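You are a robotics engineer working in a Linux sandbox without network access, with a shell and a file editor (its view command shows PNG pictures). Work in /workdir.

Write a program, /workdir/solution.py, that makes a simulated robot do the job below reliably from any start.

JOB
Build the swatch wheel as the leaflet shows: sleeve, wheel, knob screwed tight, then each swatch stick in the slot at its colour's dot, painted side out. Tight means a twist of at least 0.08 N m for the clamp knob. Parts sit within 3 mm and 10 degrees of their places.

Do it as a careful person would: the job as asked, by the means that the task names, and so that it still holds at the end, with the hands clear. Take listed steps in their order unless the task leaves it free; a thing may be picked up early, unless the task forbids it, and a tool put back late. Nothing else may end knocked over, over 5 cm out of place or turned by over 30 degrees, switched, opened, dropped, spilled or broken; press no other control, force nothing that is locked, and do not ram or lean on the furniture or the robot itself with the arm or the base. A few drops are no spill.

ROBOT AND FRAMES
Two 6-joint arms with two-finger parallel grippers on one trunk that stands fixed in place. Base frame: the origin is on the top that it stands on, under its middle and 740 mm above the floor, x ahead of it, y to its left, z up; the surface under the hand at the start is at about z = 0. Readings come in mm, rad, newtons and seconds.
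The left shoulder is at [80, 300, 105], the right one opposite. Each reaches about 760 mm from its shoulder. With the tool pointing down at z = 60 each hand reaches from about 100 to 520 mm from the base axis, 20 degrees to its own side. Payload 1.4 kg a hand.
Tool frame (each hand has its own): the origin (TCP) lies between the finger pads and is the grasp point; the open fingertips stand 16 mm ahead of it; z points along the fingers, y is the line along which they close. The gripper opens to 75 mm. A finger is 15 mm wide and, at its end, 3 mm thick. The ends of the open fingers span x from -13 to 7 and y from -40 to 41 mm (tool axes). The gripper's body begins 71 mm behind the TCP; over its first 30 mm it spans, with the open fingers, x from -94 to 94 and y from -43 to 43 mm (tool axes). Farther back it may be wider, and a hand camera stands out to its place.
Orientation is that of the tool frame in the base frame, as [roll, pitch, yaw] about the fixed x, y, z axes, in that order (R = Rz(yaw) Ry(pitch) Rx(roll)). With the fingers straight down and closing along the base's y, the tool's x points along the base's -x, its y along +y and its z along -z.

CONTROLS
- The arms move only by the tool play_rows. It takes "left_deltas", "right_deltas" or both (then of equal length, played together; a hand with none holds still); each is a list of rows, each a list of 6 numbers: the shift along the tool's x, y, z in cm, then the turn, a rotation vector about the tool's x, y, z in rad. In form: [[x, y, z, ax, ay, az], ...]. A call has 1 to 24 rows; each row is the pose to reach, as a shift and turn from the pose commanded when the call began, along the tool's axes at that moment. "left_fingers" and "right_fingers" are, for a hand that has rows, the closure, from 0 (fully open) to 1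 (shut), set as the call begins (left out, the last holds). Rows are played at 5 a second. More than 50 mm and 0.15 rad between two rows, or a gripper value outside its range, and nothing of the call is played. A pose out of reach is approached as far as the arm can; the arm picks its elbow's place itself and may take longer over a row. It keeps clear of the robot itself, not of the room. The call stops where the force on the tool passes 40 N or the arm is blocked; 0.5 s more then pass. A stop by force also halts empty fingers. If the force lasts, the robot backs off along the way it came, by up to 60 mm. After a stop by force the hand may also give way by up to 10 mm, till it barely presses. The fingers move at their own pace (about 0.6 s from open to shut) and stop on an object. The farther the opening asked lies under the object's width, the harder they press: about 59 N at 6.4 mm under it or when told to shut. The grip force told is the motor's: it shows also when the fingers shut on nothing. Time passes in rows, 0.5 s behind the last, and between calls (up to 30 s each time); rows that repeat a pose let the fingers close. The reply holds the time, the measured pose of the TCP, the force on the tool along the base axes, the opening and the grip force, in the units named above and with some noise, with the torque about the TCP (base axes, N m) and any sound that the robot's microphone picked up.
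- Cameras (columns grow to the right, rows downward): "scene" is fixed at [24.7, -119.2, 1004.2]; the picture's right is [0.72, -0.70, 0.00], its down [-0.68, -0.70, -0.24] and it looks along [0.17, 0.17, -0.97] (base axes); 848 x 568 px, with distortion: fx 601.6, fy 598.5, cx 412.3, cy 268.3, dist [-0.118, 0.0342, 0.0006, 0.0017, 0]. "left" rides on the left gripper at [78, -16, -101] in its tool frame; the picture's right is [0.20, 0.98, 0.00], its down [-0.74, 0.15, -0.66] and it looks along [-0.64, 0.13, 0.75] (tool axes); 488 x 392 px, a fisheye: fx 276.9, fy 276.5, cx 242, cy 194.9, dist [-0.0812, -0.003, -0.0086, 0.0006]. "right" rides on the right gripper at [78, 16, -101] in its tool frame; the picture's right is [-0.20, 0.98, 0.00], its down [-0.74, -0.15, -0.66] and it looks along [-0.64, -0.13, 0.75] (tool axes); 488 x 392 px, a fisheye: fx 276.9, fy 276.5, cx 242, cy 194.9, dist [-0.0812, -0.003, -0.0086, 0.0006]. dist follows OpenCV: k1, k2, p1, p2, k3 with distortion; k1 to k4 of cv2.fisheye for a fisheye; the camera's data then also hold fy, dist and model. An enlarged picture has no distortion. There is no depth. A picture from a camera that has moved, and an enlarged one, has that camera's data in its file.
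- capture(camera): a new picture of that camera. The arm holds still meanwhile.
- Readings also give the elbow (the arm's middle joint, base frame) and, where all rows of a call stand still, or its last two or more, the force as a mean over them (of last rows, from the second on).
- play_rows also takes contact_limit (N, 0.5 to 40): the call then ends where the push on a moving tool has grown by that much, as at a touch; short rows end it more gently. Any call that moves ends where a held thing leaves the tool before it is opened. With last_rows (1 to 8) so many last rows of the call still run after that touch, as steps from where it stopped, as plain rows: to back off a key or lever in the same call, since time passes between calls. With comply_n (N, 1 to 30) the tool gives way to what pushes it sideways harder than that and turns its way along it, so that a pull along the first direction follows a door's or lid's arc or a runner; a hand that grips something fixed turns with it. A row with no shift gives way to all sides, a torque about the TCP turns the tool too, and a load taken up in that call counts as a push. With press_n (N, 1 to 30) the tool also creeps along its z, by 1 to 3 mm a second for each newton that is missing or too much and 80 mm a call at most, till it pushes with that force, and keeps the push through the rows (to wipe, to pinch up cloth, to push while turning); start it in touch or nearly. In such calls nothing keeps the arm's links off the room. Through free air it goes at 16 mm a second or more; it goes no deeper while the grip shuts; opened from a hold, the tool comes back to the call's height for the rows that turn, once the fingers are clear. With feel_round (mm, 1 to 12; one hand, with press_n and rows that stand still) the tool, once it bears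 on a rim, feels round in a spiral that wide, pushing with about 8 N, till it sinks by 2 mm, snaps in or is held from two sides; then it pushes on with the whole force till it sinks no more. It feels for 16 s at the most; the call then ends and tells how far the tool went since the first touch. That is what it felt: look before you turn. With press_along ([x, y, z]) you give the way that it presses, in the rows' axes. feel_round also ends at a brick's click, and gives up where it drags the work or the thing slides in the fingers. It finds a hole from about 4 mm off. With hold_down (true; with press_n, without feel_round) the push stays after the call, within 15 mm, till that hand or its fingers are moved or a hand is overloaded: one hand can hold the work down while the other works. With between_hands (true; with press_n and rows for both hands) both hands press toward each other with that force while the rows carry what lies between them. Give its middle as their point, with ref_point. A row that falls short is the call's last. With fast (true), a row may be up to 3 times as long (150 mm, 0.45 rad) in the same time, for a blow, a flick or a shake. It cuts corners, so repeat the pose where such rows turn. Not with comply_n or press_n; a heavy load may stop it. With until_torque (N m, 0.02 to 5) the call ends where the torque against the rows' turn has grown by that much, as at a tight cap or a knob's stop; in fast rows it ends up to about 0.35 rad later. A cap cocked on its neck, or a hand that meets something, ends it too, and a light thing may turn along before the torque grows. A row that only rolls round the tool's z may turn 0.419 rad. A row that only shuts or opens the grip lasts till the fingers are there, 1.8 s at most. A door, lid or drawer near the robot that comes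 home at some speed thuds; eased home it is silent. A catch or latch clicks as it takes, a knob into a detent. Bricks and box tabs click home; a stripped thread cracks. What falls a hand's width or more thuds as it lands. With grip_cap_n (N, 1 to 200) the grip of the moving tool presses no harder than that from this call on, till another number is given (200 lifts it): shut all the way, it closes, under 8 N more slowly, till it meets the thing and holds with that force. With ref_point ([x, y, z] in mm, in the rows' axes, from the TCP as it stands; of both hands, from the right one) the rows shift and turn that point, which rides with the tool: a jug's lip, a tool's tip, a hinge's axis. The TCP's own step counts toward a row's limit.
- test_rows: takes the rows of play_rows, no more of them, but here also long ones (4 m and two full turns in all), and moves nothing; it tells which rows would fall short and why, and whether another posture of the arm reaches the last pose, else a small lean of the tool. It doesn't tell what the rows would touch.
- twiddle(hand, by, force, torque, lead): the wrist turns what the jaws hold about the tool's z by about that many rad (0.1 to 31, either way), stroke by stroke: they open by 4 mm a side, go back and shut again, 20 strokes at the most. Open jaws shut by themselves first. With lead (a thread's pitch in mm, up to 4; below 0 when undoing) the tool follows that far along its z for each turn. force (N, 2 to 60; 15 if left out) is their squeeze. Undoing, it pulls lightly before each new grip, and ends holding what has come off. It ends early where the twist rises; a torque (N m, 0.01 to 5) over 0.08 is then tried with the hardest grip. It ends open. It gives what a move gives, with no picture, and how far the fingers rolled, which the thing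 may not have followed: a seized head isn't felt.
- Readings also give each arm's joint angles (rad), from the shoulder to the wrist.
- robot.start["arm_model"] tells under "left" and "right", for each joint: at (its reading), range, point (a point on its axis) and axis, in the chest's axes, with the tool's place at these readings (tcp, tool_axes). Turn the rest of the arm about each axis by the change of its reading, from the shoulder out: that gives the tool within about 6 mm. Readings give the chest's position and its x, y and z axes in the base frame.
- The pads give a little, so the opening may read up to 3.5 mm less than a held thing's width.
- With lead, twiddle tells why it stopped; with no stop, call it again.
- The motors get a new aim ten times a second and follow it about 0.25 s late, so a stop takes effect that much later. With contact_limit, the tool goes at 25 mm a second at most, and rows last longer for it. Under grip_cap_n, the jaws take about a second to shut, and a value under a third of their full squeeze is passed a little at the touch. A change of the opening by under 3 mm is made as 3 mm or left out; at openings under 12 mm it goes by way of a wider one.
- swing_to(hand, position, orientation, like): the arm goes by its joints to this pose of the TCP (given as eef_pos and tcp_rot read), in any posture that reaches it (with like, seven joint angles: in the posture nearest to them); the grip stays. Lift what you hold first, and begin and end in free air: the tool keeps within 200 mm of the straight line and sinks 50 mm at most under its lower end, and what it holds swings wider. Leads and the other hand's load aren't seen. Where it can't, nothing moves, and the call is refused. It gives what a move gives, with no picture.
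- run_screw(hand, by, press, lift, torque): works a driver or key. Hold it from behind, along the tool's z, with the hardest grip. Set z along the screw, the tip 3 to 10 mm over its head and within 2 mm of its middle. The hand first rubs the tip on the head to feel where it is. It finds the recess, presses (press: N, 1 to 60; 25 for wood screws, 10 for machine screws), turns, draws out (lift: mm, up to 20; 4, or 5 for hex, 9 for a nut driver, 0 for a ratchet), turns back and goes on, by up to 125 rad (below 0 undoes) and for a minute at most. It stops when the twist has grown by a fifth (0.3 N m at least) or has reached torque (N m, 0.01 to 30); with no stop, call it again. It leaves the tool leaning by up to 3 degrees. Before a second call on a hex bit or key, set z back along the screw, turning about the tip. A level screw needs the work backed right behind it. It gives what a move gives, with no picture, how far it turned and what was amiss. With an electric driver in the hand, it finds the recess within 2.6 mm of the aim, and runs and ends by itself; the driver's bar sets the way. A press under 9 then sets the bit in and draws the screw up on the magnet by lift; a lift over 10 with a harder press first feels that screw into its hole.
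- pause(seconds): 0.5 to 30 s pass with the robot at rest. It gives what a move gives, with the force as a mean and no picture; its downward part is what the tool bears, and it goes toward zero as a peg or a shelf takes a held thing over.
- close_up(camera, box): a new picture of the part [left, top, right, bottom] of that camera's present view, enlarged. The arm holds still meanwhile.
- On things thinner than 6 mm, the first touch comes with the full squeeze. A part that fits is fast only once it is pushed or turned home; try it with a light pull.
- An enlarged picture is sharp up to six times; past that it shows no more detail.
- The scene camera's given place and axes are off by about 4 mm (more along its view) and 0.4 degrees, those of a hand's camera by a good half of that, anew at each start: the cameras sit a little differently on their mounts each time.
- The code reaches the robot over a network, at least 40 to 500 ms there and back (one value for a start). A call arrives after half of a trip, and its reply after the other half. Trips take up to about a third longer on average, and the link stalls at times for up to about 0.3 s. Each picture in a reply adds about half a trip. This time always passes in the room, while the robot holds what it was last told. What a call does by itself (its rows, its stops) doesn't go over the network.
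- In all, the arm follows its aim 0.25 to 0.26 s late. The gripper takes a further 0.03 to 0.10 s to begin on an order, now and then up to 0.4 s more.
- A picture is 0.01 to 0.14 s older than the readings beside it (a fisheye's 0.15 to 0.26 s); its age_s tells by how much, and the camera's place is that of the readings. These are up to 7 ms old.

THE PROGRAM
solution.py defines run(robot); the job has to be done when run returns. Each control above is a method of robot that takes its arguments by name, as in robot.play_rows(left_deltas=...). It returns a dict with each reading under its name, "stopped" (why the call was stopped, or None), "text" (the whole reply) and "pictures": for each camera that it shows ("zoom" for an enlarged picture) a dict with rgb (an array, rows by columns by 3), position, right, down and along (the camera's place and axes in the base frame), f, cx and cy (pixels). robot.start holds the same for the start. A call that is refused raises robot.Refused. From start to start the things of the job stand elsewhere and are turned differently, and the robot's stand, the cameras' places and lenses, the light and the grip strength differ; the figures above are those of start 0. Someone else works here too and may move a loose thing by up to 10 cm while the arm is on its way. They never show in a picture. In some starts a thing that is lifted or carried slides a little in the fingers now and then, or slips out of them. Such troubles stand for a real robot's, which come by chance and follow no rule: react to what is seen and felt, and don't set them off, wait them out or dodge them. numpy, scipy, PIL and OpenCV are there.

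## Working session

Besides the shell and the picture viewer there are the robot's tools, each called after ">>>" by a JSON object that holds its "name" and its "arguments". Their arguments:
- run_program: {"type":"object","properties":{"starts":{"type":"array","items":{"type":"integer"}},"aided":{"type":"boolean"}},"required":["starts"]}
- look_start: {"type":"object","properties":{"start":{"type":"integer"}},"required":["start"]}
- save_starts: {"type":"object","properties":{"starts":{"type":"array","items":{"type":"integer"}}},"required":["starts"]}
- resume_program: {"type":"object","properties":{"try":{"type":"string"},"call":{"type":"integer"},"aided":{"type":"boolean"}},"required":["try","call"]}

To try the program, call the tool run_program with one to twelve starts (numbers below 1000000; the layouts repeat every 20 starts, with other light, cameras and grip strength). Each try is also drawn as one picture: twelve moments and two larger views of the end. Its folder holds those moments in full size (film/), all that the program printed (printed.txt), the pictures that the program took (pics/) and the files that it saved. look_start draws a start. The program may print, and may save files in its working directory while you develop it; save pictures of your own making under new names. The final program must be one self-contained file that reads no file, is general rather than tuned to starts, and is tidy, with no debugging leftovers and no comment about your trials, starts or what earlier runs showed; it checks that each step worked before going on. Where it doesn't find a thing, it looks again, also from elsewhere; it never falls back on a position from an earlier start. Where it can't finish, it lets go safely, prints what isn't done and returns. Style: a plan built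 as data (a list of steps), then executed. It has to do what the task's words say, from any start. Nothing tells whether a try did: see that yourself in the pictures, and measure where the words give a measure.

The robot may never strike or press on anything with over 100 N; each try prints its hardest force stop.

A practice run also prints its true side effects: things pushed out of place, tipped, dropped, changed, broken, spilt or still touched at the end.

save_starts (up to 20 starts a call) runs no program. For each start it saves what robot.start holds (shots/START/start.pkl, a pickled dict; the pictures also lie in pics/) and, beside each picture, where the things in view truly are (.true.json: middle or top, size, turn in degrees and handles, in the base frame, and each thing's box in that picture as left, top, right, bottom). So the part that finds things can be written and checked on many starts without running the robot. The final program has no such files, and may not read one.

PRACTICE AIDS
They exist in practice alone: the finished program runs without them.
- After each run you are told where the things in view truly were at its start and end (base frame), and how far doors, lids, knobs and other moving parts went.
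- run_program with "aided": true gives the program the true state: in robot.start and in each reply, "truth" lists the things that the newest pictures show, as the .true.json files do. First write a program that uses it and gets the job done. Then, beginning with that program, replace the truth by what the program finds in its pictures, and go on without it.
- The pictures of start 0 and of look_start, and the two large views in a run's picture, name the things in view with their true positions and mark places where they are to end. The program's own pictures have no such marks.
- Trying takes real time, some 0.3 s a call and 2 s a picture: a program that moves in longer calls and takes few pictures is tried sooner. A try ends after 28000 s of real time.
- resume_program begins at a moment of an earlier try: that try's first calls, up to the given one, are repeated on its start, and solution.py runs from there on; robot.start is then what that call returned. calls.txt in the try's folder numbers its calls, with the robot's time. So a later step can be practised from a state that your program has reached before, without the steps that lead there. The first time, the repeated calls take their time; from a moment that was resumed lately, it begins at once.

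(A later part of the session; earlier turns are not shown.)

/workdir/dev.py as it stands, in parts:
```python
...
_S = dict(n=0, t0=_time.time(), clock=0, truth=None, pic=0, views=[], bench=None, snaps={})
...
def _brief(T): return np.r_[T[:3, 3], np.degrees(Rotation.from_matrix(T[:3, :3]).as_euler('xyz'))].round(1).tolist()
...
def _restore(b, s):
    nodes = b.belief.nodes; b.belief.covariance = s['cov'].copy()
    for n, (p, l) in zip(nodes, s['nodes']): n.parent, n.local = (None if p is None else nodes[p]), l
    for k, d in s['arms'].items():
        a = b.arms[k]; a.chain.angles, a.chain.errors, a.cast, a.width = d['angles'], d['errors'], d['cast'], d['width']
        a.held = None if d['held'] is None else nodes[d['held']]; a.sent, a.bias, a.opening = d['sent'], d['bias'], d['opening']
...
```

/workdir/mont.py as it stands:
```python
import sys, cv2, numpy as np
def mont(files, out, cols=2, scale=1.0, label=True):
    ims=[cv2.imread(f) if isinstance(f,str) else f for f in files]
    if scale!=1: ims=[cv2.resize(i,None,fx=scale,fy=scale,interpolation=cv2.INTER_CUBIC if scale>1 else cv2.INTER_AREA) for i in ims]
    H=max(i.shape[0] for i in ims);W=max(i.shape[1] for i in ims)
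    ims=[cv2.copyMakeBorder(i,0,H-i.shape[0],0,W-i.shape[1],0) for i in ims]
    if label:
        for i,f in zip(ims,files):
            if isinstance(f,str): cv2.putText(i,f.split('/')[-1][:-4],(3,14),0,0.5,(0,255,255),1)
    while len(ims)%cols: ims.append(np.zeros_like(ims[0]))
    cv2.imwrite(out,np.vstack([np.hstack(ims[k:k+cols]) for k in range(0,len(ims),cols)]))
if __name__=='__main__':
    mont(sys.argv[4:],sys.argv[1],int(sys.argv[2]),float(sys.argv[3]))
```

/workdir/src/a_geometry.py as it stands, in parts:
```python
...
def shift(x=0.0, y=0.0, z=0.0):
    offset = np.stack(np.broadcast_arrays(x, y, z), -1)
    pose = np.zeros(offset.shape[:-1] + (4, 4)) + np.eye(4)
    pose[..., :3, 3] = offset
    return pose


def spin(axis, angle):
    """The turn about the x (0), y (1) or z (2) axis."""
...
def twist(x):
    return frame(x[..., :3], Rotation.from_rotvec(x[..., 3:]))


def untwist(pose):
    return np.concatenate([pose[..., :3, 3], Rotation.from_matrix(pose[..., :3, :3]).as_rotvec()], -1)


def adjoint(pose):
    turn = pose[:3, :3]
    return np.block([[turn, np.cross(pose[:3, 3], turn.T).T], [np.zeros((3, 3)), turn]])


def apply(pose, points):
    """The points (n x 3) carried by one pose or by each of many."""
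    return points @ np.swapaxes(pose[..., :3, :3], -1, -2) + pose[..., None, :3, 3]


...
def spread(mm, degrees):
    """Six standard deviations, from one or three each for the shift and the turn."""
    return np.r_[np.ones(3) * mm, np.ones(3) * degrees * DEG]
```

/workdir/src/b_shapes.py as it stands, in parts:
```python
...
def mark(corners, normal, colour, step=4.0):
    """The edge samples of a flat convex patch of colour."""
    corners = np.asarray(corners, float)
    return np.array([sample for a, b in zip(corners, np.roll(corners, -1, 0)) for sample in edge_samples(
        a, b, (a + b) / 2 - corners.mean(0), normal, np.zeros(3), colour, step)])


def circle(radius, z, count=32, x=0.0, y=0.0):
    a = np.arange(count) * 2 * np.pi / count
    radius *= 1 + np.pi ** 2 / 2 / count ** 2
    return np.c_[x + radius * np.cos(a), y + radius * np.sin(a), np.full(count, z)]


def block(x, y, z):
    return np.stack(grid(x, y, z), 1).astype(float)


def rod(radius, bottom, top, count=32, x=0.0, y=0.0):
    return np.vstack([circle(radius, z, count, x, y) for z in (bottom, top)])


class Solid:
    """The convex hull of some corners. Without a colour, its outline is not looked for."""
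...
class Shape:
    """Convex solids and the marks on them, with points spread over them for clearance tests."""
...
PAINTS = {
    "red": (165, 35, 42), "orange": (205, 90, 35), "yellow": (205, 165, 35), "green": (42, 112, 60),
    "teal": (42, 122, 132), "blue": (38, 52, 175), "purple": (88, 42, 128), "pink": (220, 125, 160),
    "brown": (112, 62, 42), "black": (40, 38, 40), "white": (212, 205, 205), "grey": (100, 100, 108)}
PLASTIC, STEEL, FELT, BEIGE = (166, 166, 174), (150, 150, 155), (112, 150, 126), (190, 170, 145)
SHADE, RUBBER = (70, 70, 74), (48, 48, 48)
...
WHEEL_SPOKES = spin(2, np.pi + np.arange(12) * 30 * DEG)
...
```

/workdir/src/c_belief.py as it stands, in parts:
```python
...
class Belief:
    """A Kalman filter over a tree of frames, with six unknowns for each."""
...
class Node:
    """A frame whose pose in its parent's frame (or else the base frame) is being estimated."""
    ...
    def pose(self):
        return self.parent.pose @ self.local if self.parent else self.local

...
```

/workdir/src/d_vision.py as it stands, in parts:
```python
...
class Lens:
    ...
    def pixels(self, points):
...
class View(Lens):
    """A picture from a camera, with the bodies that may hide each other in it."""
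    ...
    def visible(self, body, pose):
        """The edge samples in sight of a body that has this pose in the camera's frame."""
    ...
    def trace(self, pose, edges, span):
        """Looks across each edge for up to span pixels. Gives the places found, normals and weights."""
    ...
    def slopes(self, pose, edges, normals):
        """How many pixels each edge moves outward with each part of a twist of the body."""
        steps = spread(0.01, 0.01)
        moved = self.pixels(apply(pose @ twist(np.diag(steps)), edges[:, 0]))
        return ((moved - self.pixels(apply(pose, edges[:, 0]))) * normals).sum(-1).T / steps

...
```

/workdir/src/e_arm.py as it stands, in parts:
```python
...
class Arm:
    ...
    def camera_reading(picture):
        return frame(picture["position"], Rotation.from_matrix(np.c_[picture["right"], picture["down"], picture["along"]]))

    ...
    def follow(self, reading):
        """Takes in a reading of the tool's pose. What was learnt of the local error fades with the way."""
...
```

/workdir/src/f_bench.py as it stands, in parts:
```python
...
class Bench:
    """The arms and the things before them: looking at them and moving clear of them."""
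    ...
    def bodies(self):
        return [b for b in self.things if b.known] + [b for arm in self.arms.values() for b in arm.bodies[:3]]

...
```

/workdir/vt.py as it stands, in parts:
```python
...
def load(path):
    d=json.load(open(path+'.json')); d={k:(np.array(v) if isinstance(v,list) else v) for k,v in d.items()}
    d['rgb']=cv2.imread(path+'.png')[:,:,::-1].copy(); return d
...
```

View /workdir/view/a.png

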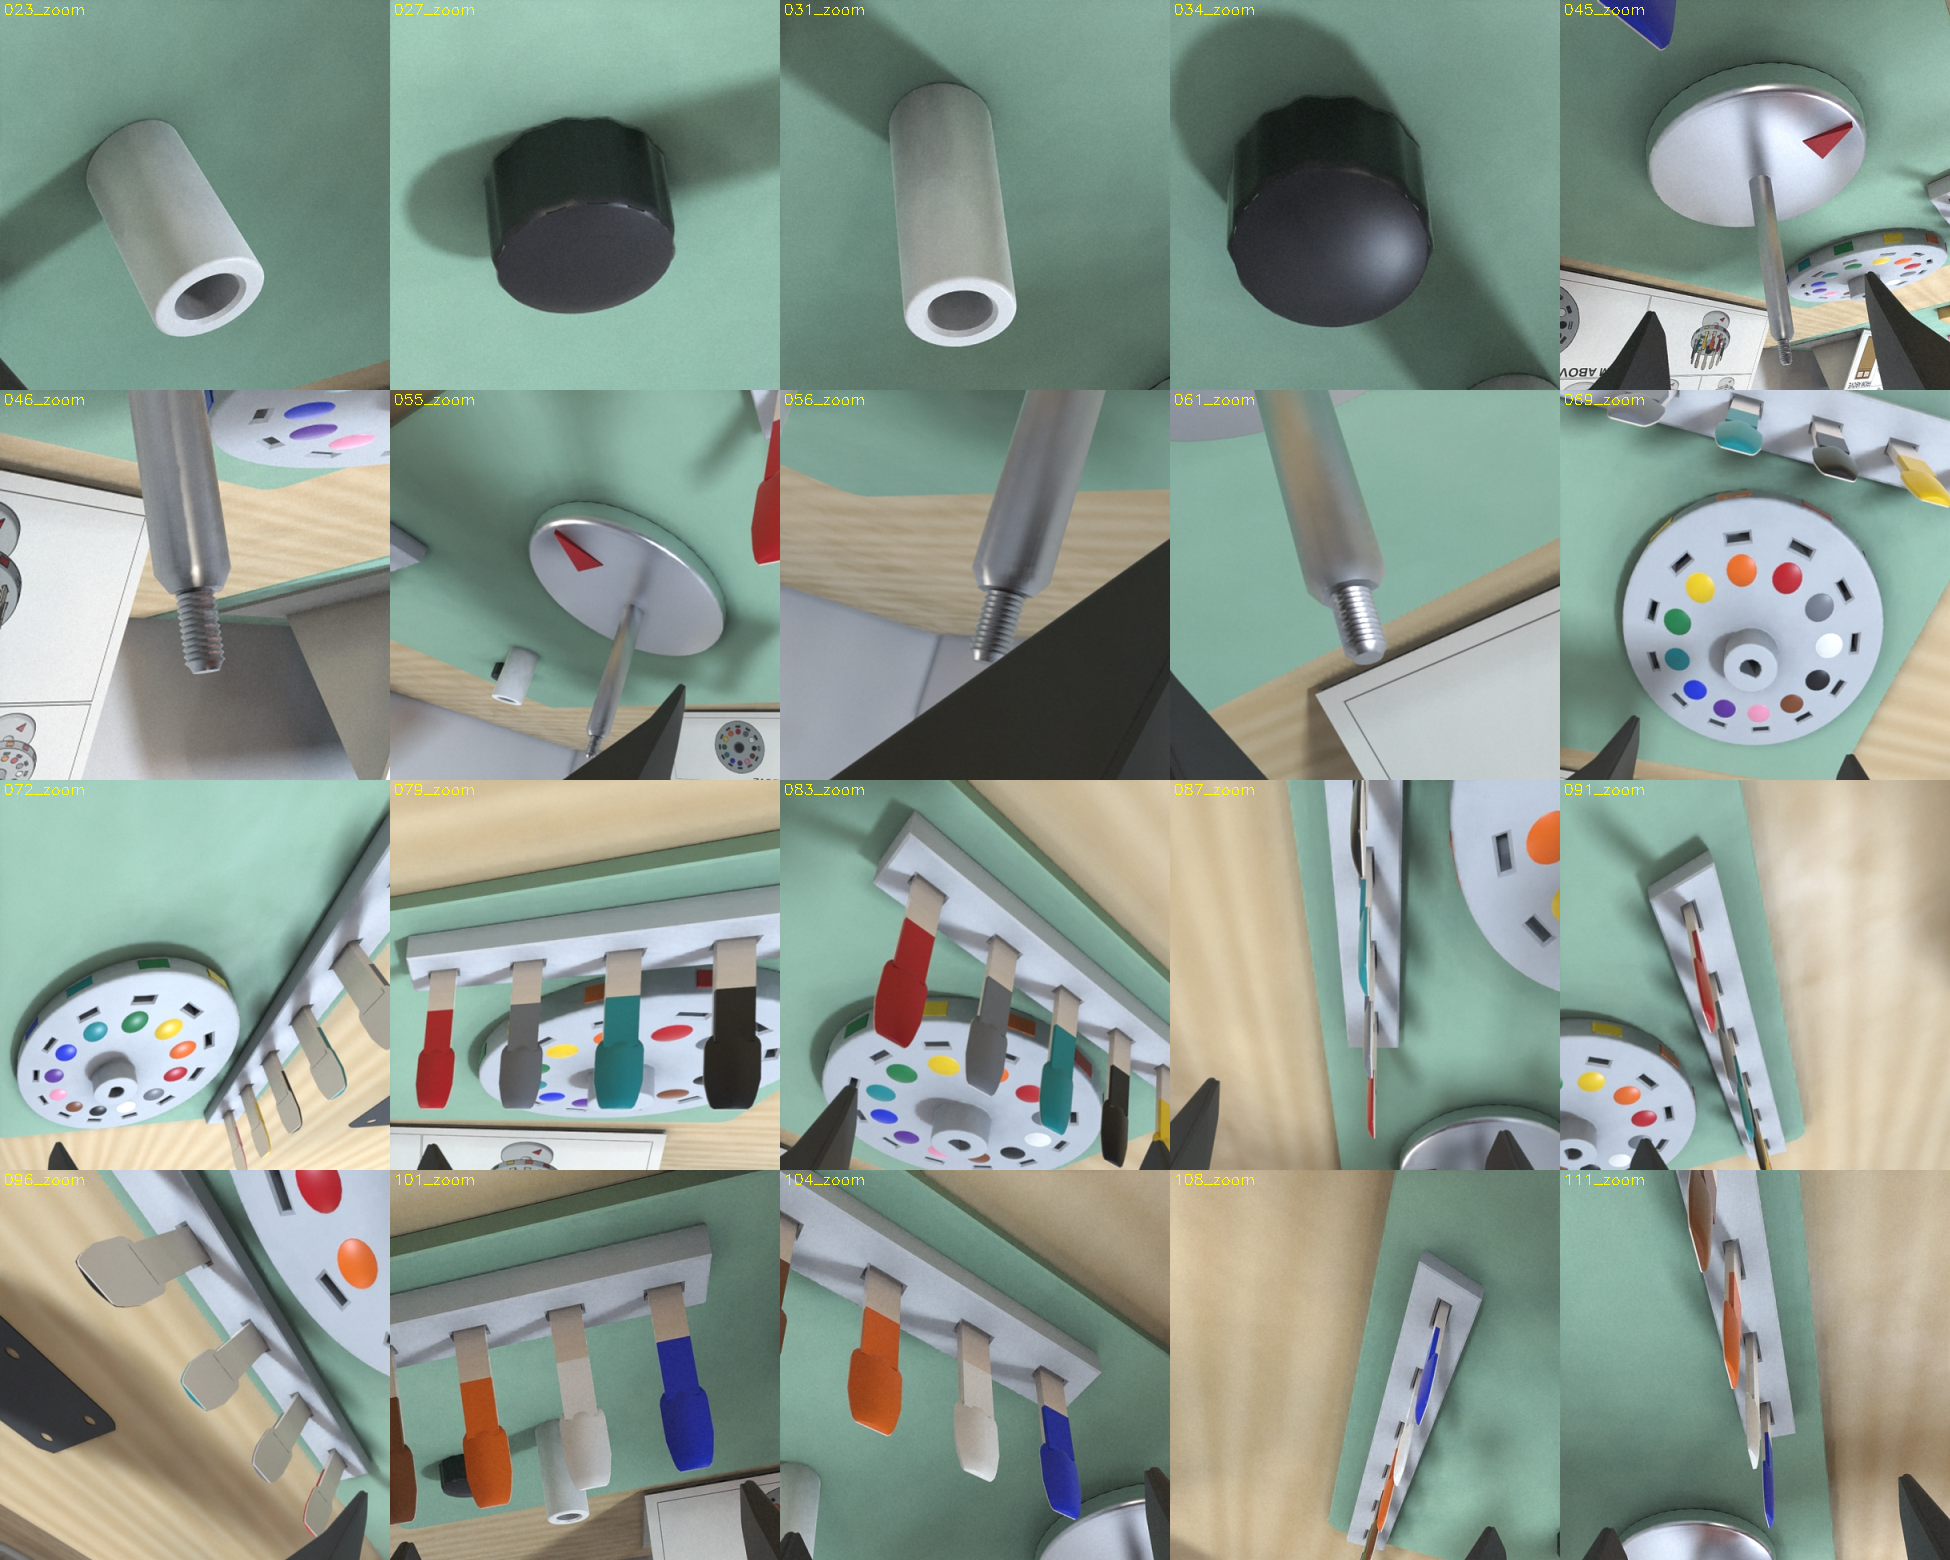

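```bash
cd /workdir; cat > off.py <<'EOF'
# offline helpers: exec this
import pickle,time,sys,os,glob
W='/workdir/'
for f in sorted(glob.glob(W+'src/*.py')): exec(open(f).read())
os.makedirs(W+'tmp',exist_ok=True); os.chdir(W+'tmp')
_r=globals().pop('run',None)
exec(open(W+'dev.py').read())
class Rob:
    Refused=KeyError
    def __init__(s,d): s.start=pickle.load(open(d+'/start.pkl','rb'))
def snaps(d): return sorted(int(os.path.basename(f)[1:-4]) for f in glob.glob(d+'/s[0-9]*.pkl'))
def snap(d,n):
    side,s,p=pickle.load(open(f'{d}/s{n:03d}.pkl','rb')); p['rgb']=cv2.imdecode(p['rgb'],1); return side,s,p
def relook(b,d,n):
    side,s,p=snap(d,n); _restore(b,s); a=b.arms[side]; a.follow(a.camera_reading(p)@inv(a.mount)); _S['n']=n
    return a,View(p,a.camera,b.bodies,a.cast),p
EOF
cat > ba.py <<'EOF'
exec(open('/workdir/off.py').read())
from scipy.spatial import cKDTree
D=dict(bx=130,by=315,br=8, fR=54.5,fz=8,a0=-53,a1=-32,aw=9.3,az=10,pr=6,pf=4.5,ps=92.5,pc=95.5,pcr=4.4,tr=2.85,tz=107,tz2=108.5,
  rx=12,ry=99,rz=12, dR=47,dr=8,dz=14.3,wR=77,wz=14,hR=16,hz=33,sR=62,sx=2.9,sy=6.9,lw=8,l0=3,l1=11,
  sr=10,sb=6.3,sbz=49.2, kr=14.1,kz=17,kt=13.3,
  sw=5.5,st=1.5,pz=28,h0=47.5,w0=6.5,h1=50,w1=8,h2=62,w2=8,h3=70,w3=6.5,h4=74,w4=5,he=0,dm=2.6,dw=3,d0=53,d1=66)
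if os.path.exists('D.pkl'): D.update(pickle.load(open('D.pkl','rb')))
def mk(name,D):
    g=type('G',(),D)
    if name=='board':
        c=block((-g.bx+g.br,g.bx-g.br),(-g.by+g.br,g.by-g.br),[0]); return Shape([Solid(np.vstack([rod(g.br,-8,0,12,x,y) for x,y,_ in c]),FELT,10)],spacing=1000)
    if name=='foot':
        post=np.vstack([rod(g.pr,g.fz,g.ps,24),circle(g.pcr,g.pc,24)]); post[:,0]=np.minimum(post[:,0],g.pf+1e-3*post[:,0]*0)
        arrow=[(x,y,z) for x,y in ((g.a0,0),(g.a1,g.aw),(g.a1,-g.aw)) for z in (g.fz,g.az)]
        return Shape([Solid(rod(g.fR,0,g.fz,72)),Solid(arrow,PAINTS['red'],2),Solid(post,STEEL),Solid(np.vstack([rod(g.tr,g.pc,g.tz,16),circle(1.8,g.tz2,16)]),STEEL,3)],[mark(circle(g.fR,g.fz,72),Z,STEEL,8)],8)
    if name=='rack': return Shape([Solid(block((-g.rx,g.rx),(-g.ry,g.ry),(0,g.rz)),PLASTIC,3)],spacing=12)
    if name=='wheel':
        m=[mark(apply(s,circle(g.dr,g.dz,20,g.dR)),Z,p) for s,p in zip(WHEEL_SPOKES,PAINTS.values())]
        m+=[mark(apply(s,np.array([(g.sR+a*g.sx,b*g.sy,g.wz) for a,b in((-1,-1),(-1,1),(1,1),(1,-1))])),Z,SHADE) for s in WHEEL_SPOKES]
        m+=[mark(apply(s,np.array([(g.wR+.4,a*g.lw,z) for a,z in((-1,g.l0),(-1,g.l1),(1,g.l1),(1,g.l0))])),s[:3,0],p) for s,p in zip(WHEEL_SPOKES,PAINTS.values())]
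        return Shape([Solid(rod(g.wR,0,g.wz,60),PLASTIC,14),Solid(rod(g.hR,g.wz,g.hz),PLASTIC,8)],m,10)
    if name=='sleeve': return Shape([Solid(rod(g.sr,0,50),(185,185,185))],[mark(circle(g.sb,50,16),Z,SHADE)])
    if name=='knob': return Shape([Solid(np.vstack([rod(g.kr,0,g.kz,36),circle(g.kt,18,36)]),(35,35,38),3)])
    paint=PAINTS[name]
    prof=[(g.h0,g.w0),(g.h1,g.w1),(g.h2,g.w2),(g.h3,g.w3),(g.h4,g.w4)]
    o=np.array([(0,s*h,z) for z,h in prof for s in(-1,1)]); dome=block([g.dm],(-g.dw,g.dw),(g.d0,g.d1))
    stripe=[(g.st,-g.sw,g.pz),(g.st,g.sw,g.pz),(g.st,g.sw,g.h0),(g.st,-g.sw,g.h0)]
    return Shape([Solid(block((-g.st,g.st),(-g.sw,g.sw),(0,g.h0)),BEIGE,1.5),Solid(np.vstack([o-g.st*X,o+g.he*X]),BEIGE,2.5),Solid(np.vstack([o+g.he*X,dome]),paint,2.5)],[mark(stripe,X,paint,2.5)],5)
keys=list(D); OWN=dict(board='bx by br',foot='fR fz a0 a1 aw az pr pf ps pc pcr tr tz tz2',rack='rx ry rz',wheel='dR dr dz wR wz hR hz sR sx sy lw l0 l1',sleeve='sr sb',knob='kr kz kt',stick='sw st pz h0 w0 h1 w1 h2 w2 h3 w3 h4 w4 he dm dw d0 d1')
YS=dict(purple=-262,green=-228,brown=-194,orange=-160,white=-126,blue=-92,red=152,grey=186,teal=220,black=254,yellow=288,pink=322)
runs=[]
for d in (W+'runs/009_start5',W+'runs/009_start12'):
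    b=Bench(Rob(d)); views=[]; cams=[]; last=None
    end=pickle.load(open(d+'/end.pkl','rb'))
    for n in snaps(d):
        side,s,p=snap(d,n); _restore(b,end); a=b.arms[side]; a.tool.local=np.eye(4); a.follow(a.camera_reading(p)@inv(a.mount)); a.tool.local=np.eye(4)
        if last!=n-1: cams.append(Node(Belief(),None,inv(b.board.pose@shift(-330,-30,-8))@a.camera.pose))
        last=n; v=View(p,cams[-1],None,a.cast); v.im=None; v.n=n; v.arm=a; v.ci=len(cams)-1; views.append(v)
    _restore(b,end); G=inv(b.board.pose@shift(-330,-30,-8)); poses=[G@t.pose for t in b.things]
    for t,T in zip(b.things,poses):
        t.parent=None; t.local=T
        if t.name in YS: t.local=shift(227,YS[t.name],8)@spin(2,np.pi)
    b.board.local=shift(330,30,8); b.foot.local=shift(295,30,8)
    for r,y in zip(b.racks,(237,-177)): r.local=shift(227,y,8)@spin(2,np.pi)
    for t in b.things: t.T0=t.local.copy()
    for c in cams: c.T0=c.local.copy()
    runs.append((b,views,cams))
if os.path.exists('BA.pkl'):
    for (b,views,cams),(tp,cp) in zip(runs,pickle.load(open('BA.pkl','rb'))):
        for t,T in zip(b.things+cams,tp+cp): t.local=T
D0=dict(D)
for it,span_mm in enumerate(map(float,sys.argv[1:])):
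    shapes={n:mk(n,D) for n in 'board foot rack wheel sleeve knob'.split()+list(PAINTS)}
    fields={}
    for n,ks in OWN.items():
        base=shapes['red' if n=='stick' else n].edges; F=[]
        for k in ks.split():
            e=mk('red' if n=='stick' else n,{**D,k:D[k]+0.004}).edges
            dist,i=cKDTree(np.c_[e[:,0],np.abs(e[:,1])]).query(np.c_[base[:,0],np.abs(base[:,1])]); F.append((e[i,0]-base[:,0])/0.004*(dist<0.02)[:,None])
        fields[n]=(cKDTree(np.c_[base[:,0],np.abs(base[:,1])]),np.stack(F,1),[keys.index(k) for k in ks.split()])
    N=len(keys)+sum(6*(len(b.things)+len(c)) for b,v,c in runs); H=np.zeros((N,N)); g=np.zeros(N); o=len(keys); stat={}
    H[range(o),range(o)]+=1/1.0; g[:o]+=np.array([D[k]-D0[k] for k in keys])
    for k in('by','bx'): H[keys.index(k),keys.index(k)]+=1e3
    slots=[]
    for b,views,cams in runs:
        for t in b.things: t.shape=shapes[t.name]
        for t in b.things+cams:
            t.o=o; o+=6; slots.append(t); nm=getattr(t,'name','cam')
            sd=spread(1.5,0.4) if nm=='cam' else spread(.01,.001) if nm=='board' else spread((.3,.3,.01),(.01,.01,.1)) if nm in('foot','rack') else spread((.7,.7,.02),(2,3,3)) if nm in YS else spread((5,5,.3),(.01,.01,3))
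            e=untwist(inv(t.T0)@t.local)
            if nm in('wheel','sleeve','knob'): e[2]=t.local[2,3]-8; sd[2]=.01; e[3:5]=t.local[2,1],-t.local[2,0]
            H[range(t.o,o),range(t.o,o)]+=1/sd**2; g[t.o:o]+=e/sd**2
        for v in views:
            a=v.arm; a.tool.parent=None; a.tool.local=v.camera.pose@inv(a.camera.local); v.bodies=b.things+a.bodies[:3]
            im=None
            for t in b.things:
                T=inv(v.camera.pose)@t.pose; E=v.visible(t,T)
                if len(E)<6: continue
                sc=v.focal[0]/np.median(norm(apply(T,E[:,0]),axis=1))
                if t.name in YS and sc<2: continue
                span=np.clip(span_mm*sc,2,14)
                f,nr,w=v.trace(T,E,span); px=v.pixels(apply(T,E[:,0])); r=((px-f)*nr).sum(1); Js=v.slopes(T,E,nr)
                tree,F,ix=fields['stick' if t.name in YS else t.name]; Fi=F[tree.query(np.c_[E[:,0],np.abs(E[:,1])])[1]]
                Jd=(Fi*Js[:,None,:3]).sum(-1); J=np.c_[Jd,Js,-Js@adjoint(inv(T))]
                idx=np.r_[ix,np.arange(6)+t.o,np.arange(6)+v.camera.o]
                ww=w/(1+(r/(span*.4))**2)**2/max(.5,.15*sc)**2
                H[np.ix_(idx,idx)]+=J.T@(J*ww[:,None]); g[idx]+=J.T@(ww*r)
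                stat.setdefault('stick' if t.name in YS else t.name,[]).append(w*(abs(r)<max(1,.3*sc)))
                if it==len(sys.argv)-2:
                    if im is None: im=cv2.resize(v.rgb.clip(0,255).astype(np.uint8)[:,:,::-1],None,fx=2,fy=2,interpolation=cv2.INTER_CUBIC)
                    for u,ok in zip(px,(w>.5)&(abs(r)<max(1,.3*sc))): cv2.circle(im,tuple(np.round(((u+.5)*2-.5)*8).astype(int)),10,(0,255,255) if ok else (255,0,255),-1,cv2.LINE_AA,3)
            if im is not None and b is runs[1][0]: cv2.imwrite(f'b{v.n:03d}.jpg',im)
    dx=-np.linalg.solve(H,g)
    for i,k in enumerate(keys): D[k]=D[k]+float(np.clip(dx[i],-1,1))
    for t in slots: t.local=t.local@twist(dx[t.o:t.o+6])
    print(span_mm,{k:round(float(np.concatenate(v).mean()),2) for k,v in stat.items()},flush=True)
print(' '.join(f'{k}={v:.2f}' for k,v in D.items()))
for b,v,c in runs: print([(t.name,_brief(t.pose)) for t in b.things[1:10]])
pickle.dump(D,open('D.pkl','wb')); pickle.dump([([t.local for t in b.things],[x.local for x in c]) for b,v,c in runs],open('BA.pkl','wb'))
pickle.dump([[(x.n,x.arm.side,x.camera.local) for x in v] for b,v,c in runs],open('CAMS.pkl','wb'))
EOF
rm -f tmp/*; time python3 ba.py 4 3 3 2 2 1.5 1.5 1 1 .8
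```

```text
4.0 {'board': 0.56, 'foot': 0.34, 'rack': 0.28, 'sleeve': 0.36, 'wheel': 0.45, 'knob': 0.29, 'stick': 0.23}
3.0 {'board': 0.74, 'foot': 0.54, 'rack': 0.47, 'sleeve': 0.5, 'wheel': 0.68, 'knob': 0.43, 'stick': 0.46}
3.0 {'board': 0.78, 'foot': 0.61, 'rack': 0.59, 'sleeve': 0.61, 'wheel': 0.74, 'knob': 0.47, 'stick': 0.51}
2.0 {'board': 0.78, 'foot': 0.66, 'rack': 0.63, 'sleeve': 0.67, 'wheel': 0.76, 'knob': 0.56, 'stick': 0.57}
2.0 {'board': 0.77, 'foot': 0.67, 'rack': 0.64, 'sleeve': 0.69, 'wheel': 0.76, 'knob': 0.61, 'stick': 0.61}
1.5 {'board': 0.77, 'foot': 0.67, 'rack': 0.65, 'sleeve': 0.7, 'wheel': 0.76, 'knob': 0.65, 'stick': 0.64}
1.5 {'board': 0.77, 'foot': 0.67, 'rack': 0.67, 'sleeve': 0.7, 'wheel': 0.76, 'knob': 0.67, 'stick': 0.65}
1.0 {'board': 0.77, 'foot': 0.67, 'rack': 0.68, 'sleeve': 0.7, 'wheel': 0.76, 'knob': 0.68, 'stick': 0.69}
1.0 {'board': 0.78, 'foot': 0.67, 'rack': 0.68, 'sleeve': 0.7, 'wheel': 0.76, 'knob': 0.67, 'stick': 0.69}
0.8 {'board': 0.78, 'foot': 0.67, 'rack': 0.69, 'sleeve': 0.7, 'wheel': 0.76, 'knob': 0.68, 'stick': 0.7}
bx=129.54 by=315.25 br=9.55 fR=54.84 fz=9.15 a0=-52.40 a1=-32.36 aw=9.06 az=13.58 pr=5.91 pf=3.81 ps=93.43 pc=96.66 pcr=4.46 tr=2.93 tz=107.48 tz2=109.15 rx=12.00 ry=100.56 rz=10.87 dR=47.22 dr=7.71 dz=14.57 wR=78.04 wz=13.75 hR=15.80 hz=32.66 sR=62.31 sx=1.91 sy=5.93 lw=8.18 l0=2.91 l1=11.85 sr=11.02 sb=6.45 sbz=49.20 kr=14.58 kz=14.61 kt=9.74 sw=5.59 st=1.35 pz=29.35 h0=48.24 w0=7.31 h1=50.12 w1=7.91 h2=63.08 w2=7.94 h3=71.77 w3=6.15 h4=73.86 w4=4.78 he=-1.07 dm=1.41 dw=3.95 d0=49.35 d1=64.90
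[('foot', [295.4, 30.4, 8.0, 0.0, -0.0, -0.1]), ('rack', [225.9, 238.0, 8.0, -0.0, -0.0, -179.8]), ('rack', [225.8, -177.8, 8.0, -0.0, -0.0, 179.9]), ('sleeve', [387.9, -165.9, 8.0, -0.0, -0.0, 1.1]), ('wheel', [357.5, 209.1, 8.0, -0.0, -0.0, 70.1]), ('knob', [322.3, -215.8, 8.0, -0.0, -0.0, -2.7]), ('red', [226.5, 152.5, 8.0, -0.2, -1.3, -179.6]), ('orange', [226.2, -160.5, 8.0, -0.2, -1.5, -178.9]), ('yellow', [226.0, 289.5, 8.0, -0.8, -0.5, -174.9])]
[('foot', [295.3, 30.3, 8.0, 0.0, -0.0, -0.1]), ('rack', [226.0, 238.2, 8.0, 0.0, 0.0, -180.0]), ('rack', [226.0, -178.0, 8.0, 0.0, -0.0, 180.0]), ('sleeve', [337.3, -148.0, 8.0, -0.0, -0.0, 8.8]), ('wheel', [331.4, 245.1, 8.0, 0.0, -0.0, -12.0]), ('knob', [360.4, -205.8, 8.0, 0.0, -0.0, -0.5]), ('red', [226.6, 152.8, 8.0, -0.3, -1.1, -179.6]), ('orange', [226.1, -160.8, 8.0, 0.1, -1.8, -178.2]), ('yellow', [226.0, 288.8, 8.0, 0.3, -1.4, -179.6])]
real	1m49.697s
user	1m37.399s
sys	0m2.021s
```

```bash
cd /workdir; python3 - <<'EOF'
s=open('ba.py').read()
s=s.replace("    for k in('by','bx'): H[keys.index(k),keys.index(k)]+=1e3\n","")
s=s.replace("spread(.01,.001) if nm=='board' else spread((.3,.3,.01),(.01,.01,.1))","spread((.3,.3,.01),(.001,.001,.05)) if nm=='board' else spread((.01,.01,.01),(.01,.01,.02))")
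s=s.replace("H[range(o),range(o)]+=1/1.0; g[:o]+=np.array([D[k]-D0[k] for k in keys])","H[range(o),range(o)]+=1/1.0")
open('ba.py','w').write(s)
EOF
python3 ba.py 1.5 1.5 1.5 1 1 .8 .8 .8| tail -4; ls tmp/b*.jpg | tr '\n' ' '
```

```text
0.8 {'board': 0.79, 'foot': 0.66, 'rack': 0.69, 'sleeve': 0.68, 'wheel': 0.76, 'knob': 0.71, 'stick': 0.72}
bx=128.83 by=313.32 br=9.58 fR=54.54 fz=9.49 a0=-51.75 a1=-31.80 aw=9.04 az=13.66 pr=5.78 pf=4.05 ps=93.20 pc=96.32 pcr=4.34 tr=2.90 tz=107.04 tz2=108.67 rx=11.91 ry=100.27 rz=10.79 dR=46.93 dr=7.64 dz=14.66 wR=77.53 wz=13.88 hR=15.68 hz=32.65 sR=61.93 sx=1.91 sy=5.91 lw=8.13 l0=3.07 l1=12.19 sr=10.93 sb=6.40 sbz=49.20 kr=14.43 kz=14.76 kt=6.97 sw=5.54 st=1.39 pz=29.27 h0=48.07 w0=7.27 h1=49.74 w1=7.85 h2=62.51 w2=7.88 h3=71.08 w3=6.18 h4=73.34 w4=4.87 he=-1.17 dm=1.31 dw=4.26 d0=49.10 d1=66.07
[('foot', [295.0, 30.0, 8.0, 0.0, 0.0, -0.0]), ('rack', [227.0, 237.0, 8.0, 0.0, 0.0, -180.0]), ('rack', [227.0, -177.0, 8.0, -0.0, 0.0, -180.0]), ('sleeve', [387.8, -164.7, 8.0, -0.0, -0.0, -1.3]), ('wheel', [357.5, 207.5, 8.0, -0.0, -0.0, 70.0]), ('knob', [322.8, -214.4, 8.0, 0.0, -0.0, 0.6]), ('red', [227.4, 151.7, 8.0, -0.1, -1.2, -179.6]), ('orange', [227.4, -159.5, 8.0, -0.1, -1.3, -179.0]), ('yellow', [227.4, 288.2, 8.0, -1.2, -0.1, -174.4])]
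[('foot', [295.0, 30.0, 8.0, -0.0, 0.0, -0.0]), ('rack', [227.0, 237.0, 8.0, 0.0, 0.0, 180.0]), ('rack', [227.0, -177.0, 8.0, -0.0, 0.0, -180.0]), ('sleeve', [337.3, -147.0, 8.0, -0.0, -0.0, 8.3]), ('wheel', [331.6, 243.4, 8.0, 0.0, -0.0, -12.1]), ('knob', [360.5, -204.3, 8.0, 0.0, -0.0, 3.4]), ('red', [227.4, 151.7, 8.0, -0.3, -1.0, 179.7]), ('orange', [227.1, -159.6, 8.0, 0.1, -1.7, -178.7]), ('yellow', [226.9, 286.9, 8.0, 0.2, -1.5, -179.9])]
tmp/b005.jpg tmp/b007.jpg tmp/b009.jpg tmp/b012.jpg tmp/b014.jpg tmp/b016.jpg tmp/b018.jpg tmp/b019.jpg tmp/b021.jpg tmp/b022.jpg tmp/b024.jpg tmp/b025.jpg tmp/b027.jpg tmp/b028.jpg tmp/b030.jpg tmp/b031.jpg tmp/b033.jpg tmp/b034.jpg tmp/b036.jpg tmp/b037.jpg tmp/b038.jpg tmp/b040.jpg tmp/b041.jpg tmp/b042.jpg tmp/b045.jpg tmp/b046.jpg tmp/b047.jpg tmp/b049.jpg tmp/b050.jpg tmp/b051.jpg tmp/b053.jpg tmp/b054.jpg tmp/b055.jpg tmp/b057.jpg tmp/b058.jpg tmp/b060.jpg tmp/b061.jpg tmp/b063.jpg tmp/b064.jpg tmp/b066.jpg tmp/b067.jpg tmp/b069.jpg tmp/b070.jpg tmp/b072.jpg tmp/b073.jpg tmp/b075.jpg tmp/b076.jpg tmp/b079.jpg tmp/b080.jpg tmp/b083.jpg tmp/b084.jpg tmp/b086.jpg tmp/b087.jpg tmp/b089.jpg tmp/b090.jpg tmp/b092.jpg tmp/b093.jpg tmp/b096.jpg tmp/b097.jpg 
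```

```bash
cd /workdir; python3 mont.py view/a.png 3 0.66 tmp/b0{19,22,37,38,47,58,67,70,93}.jpg
```

```text
(no output)
```

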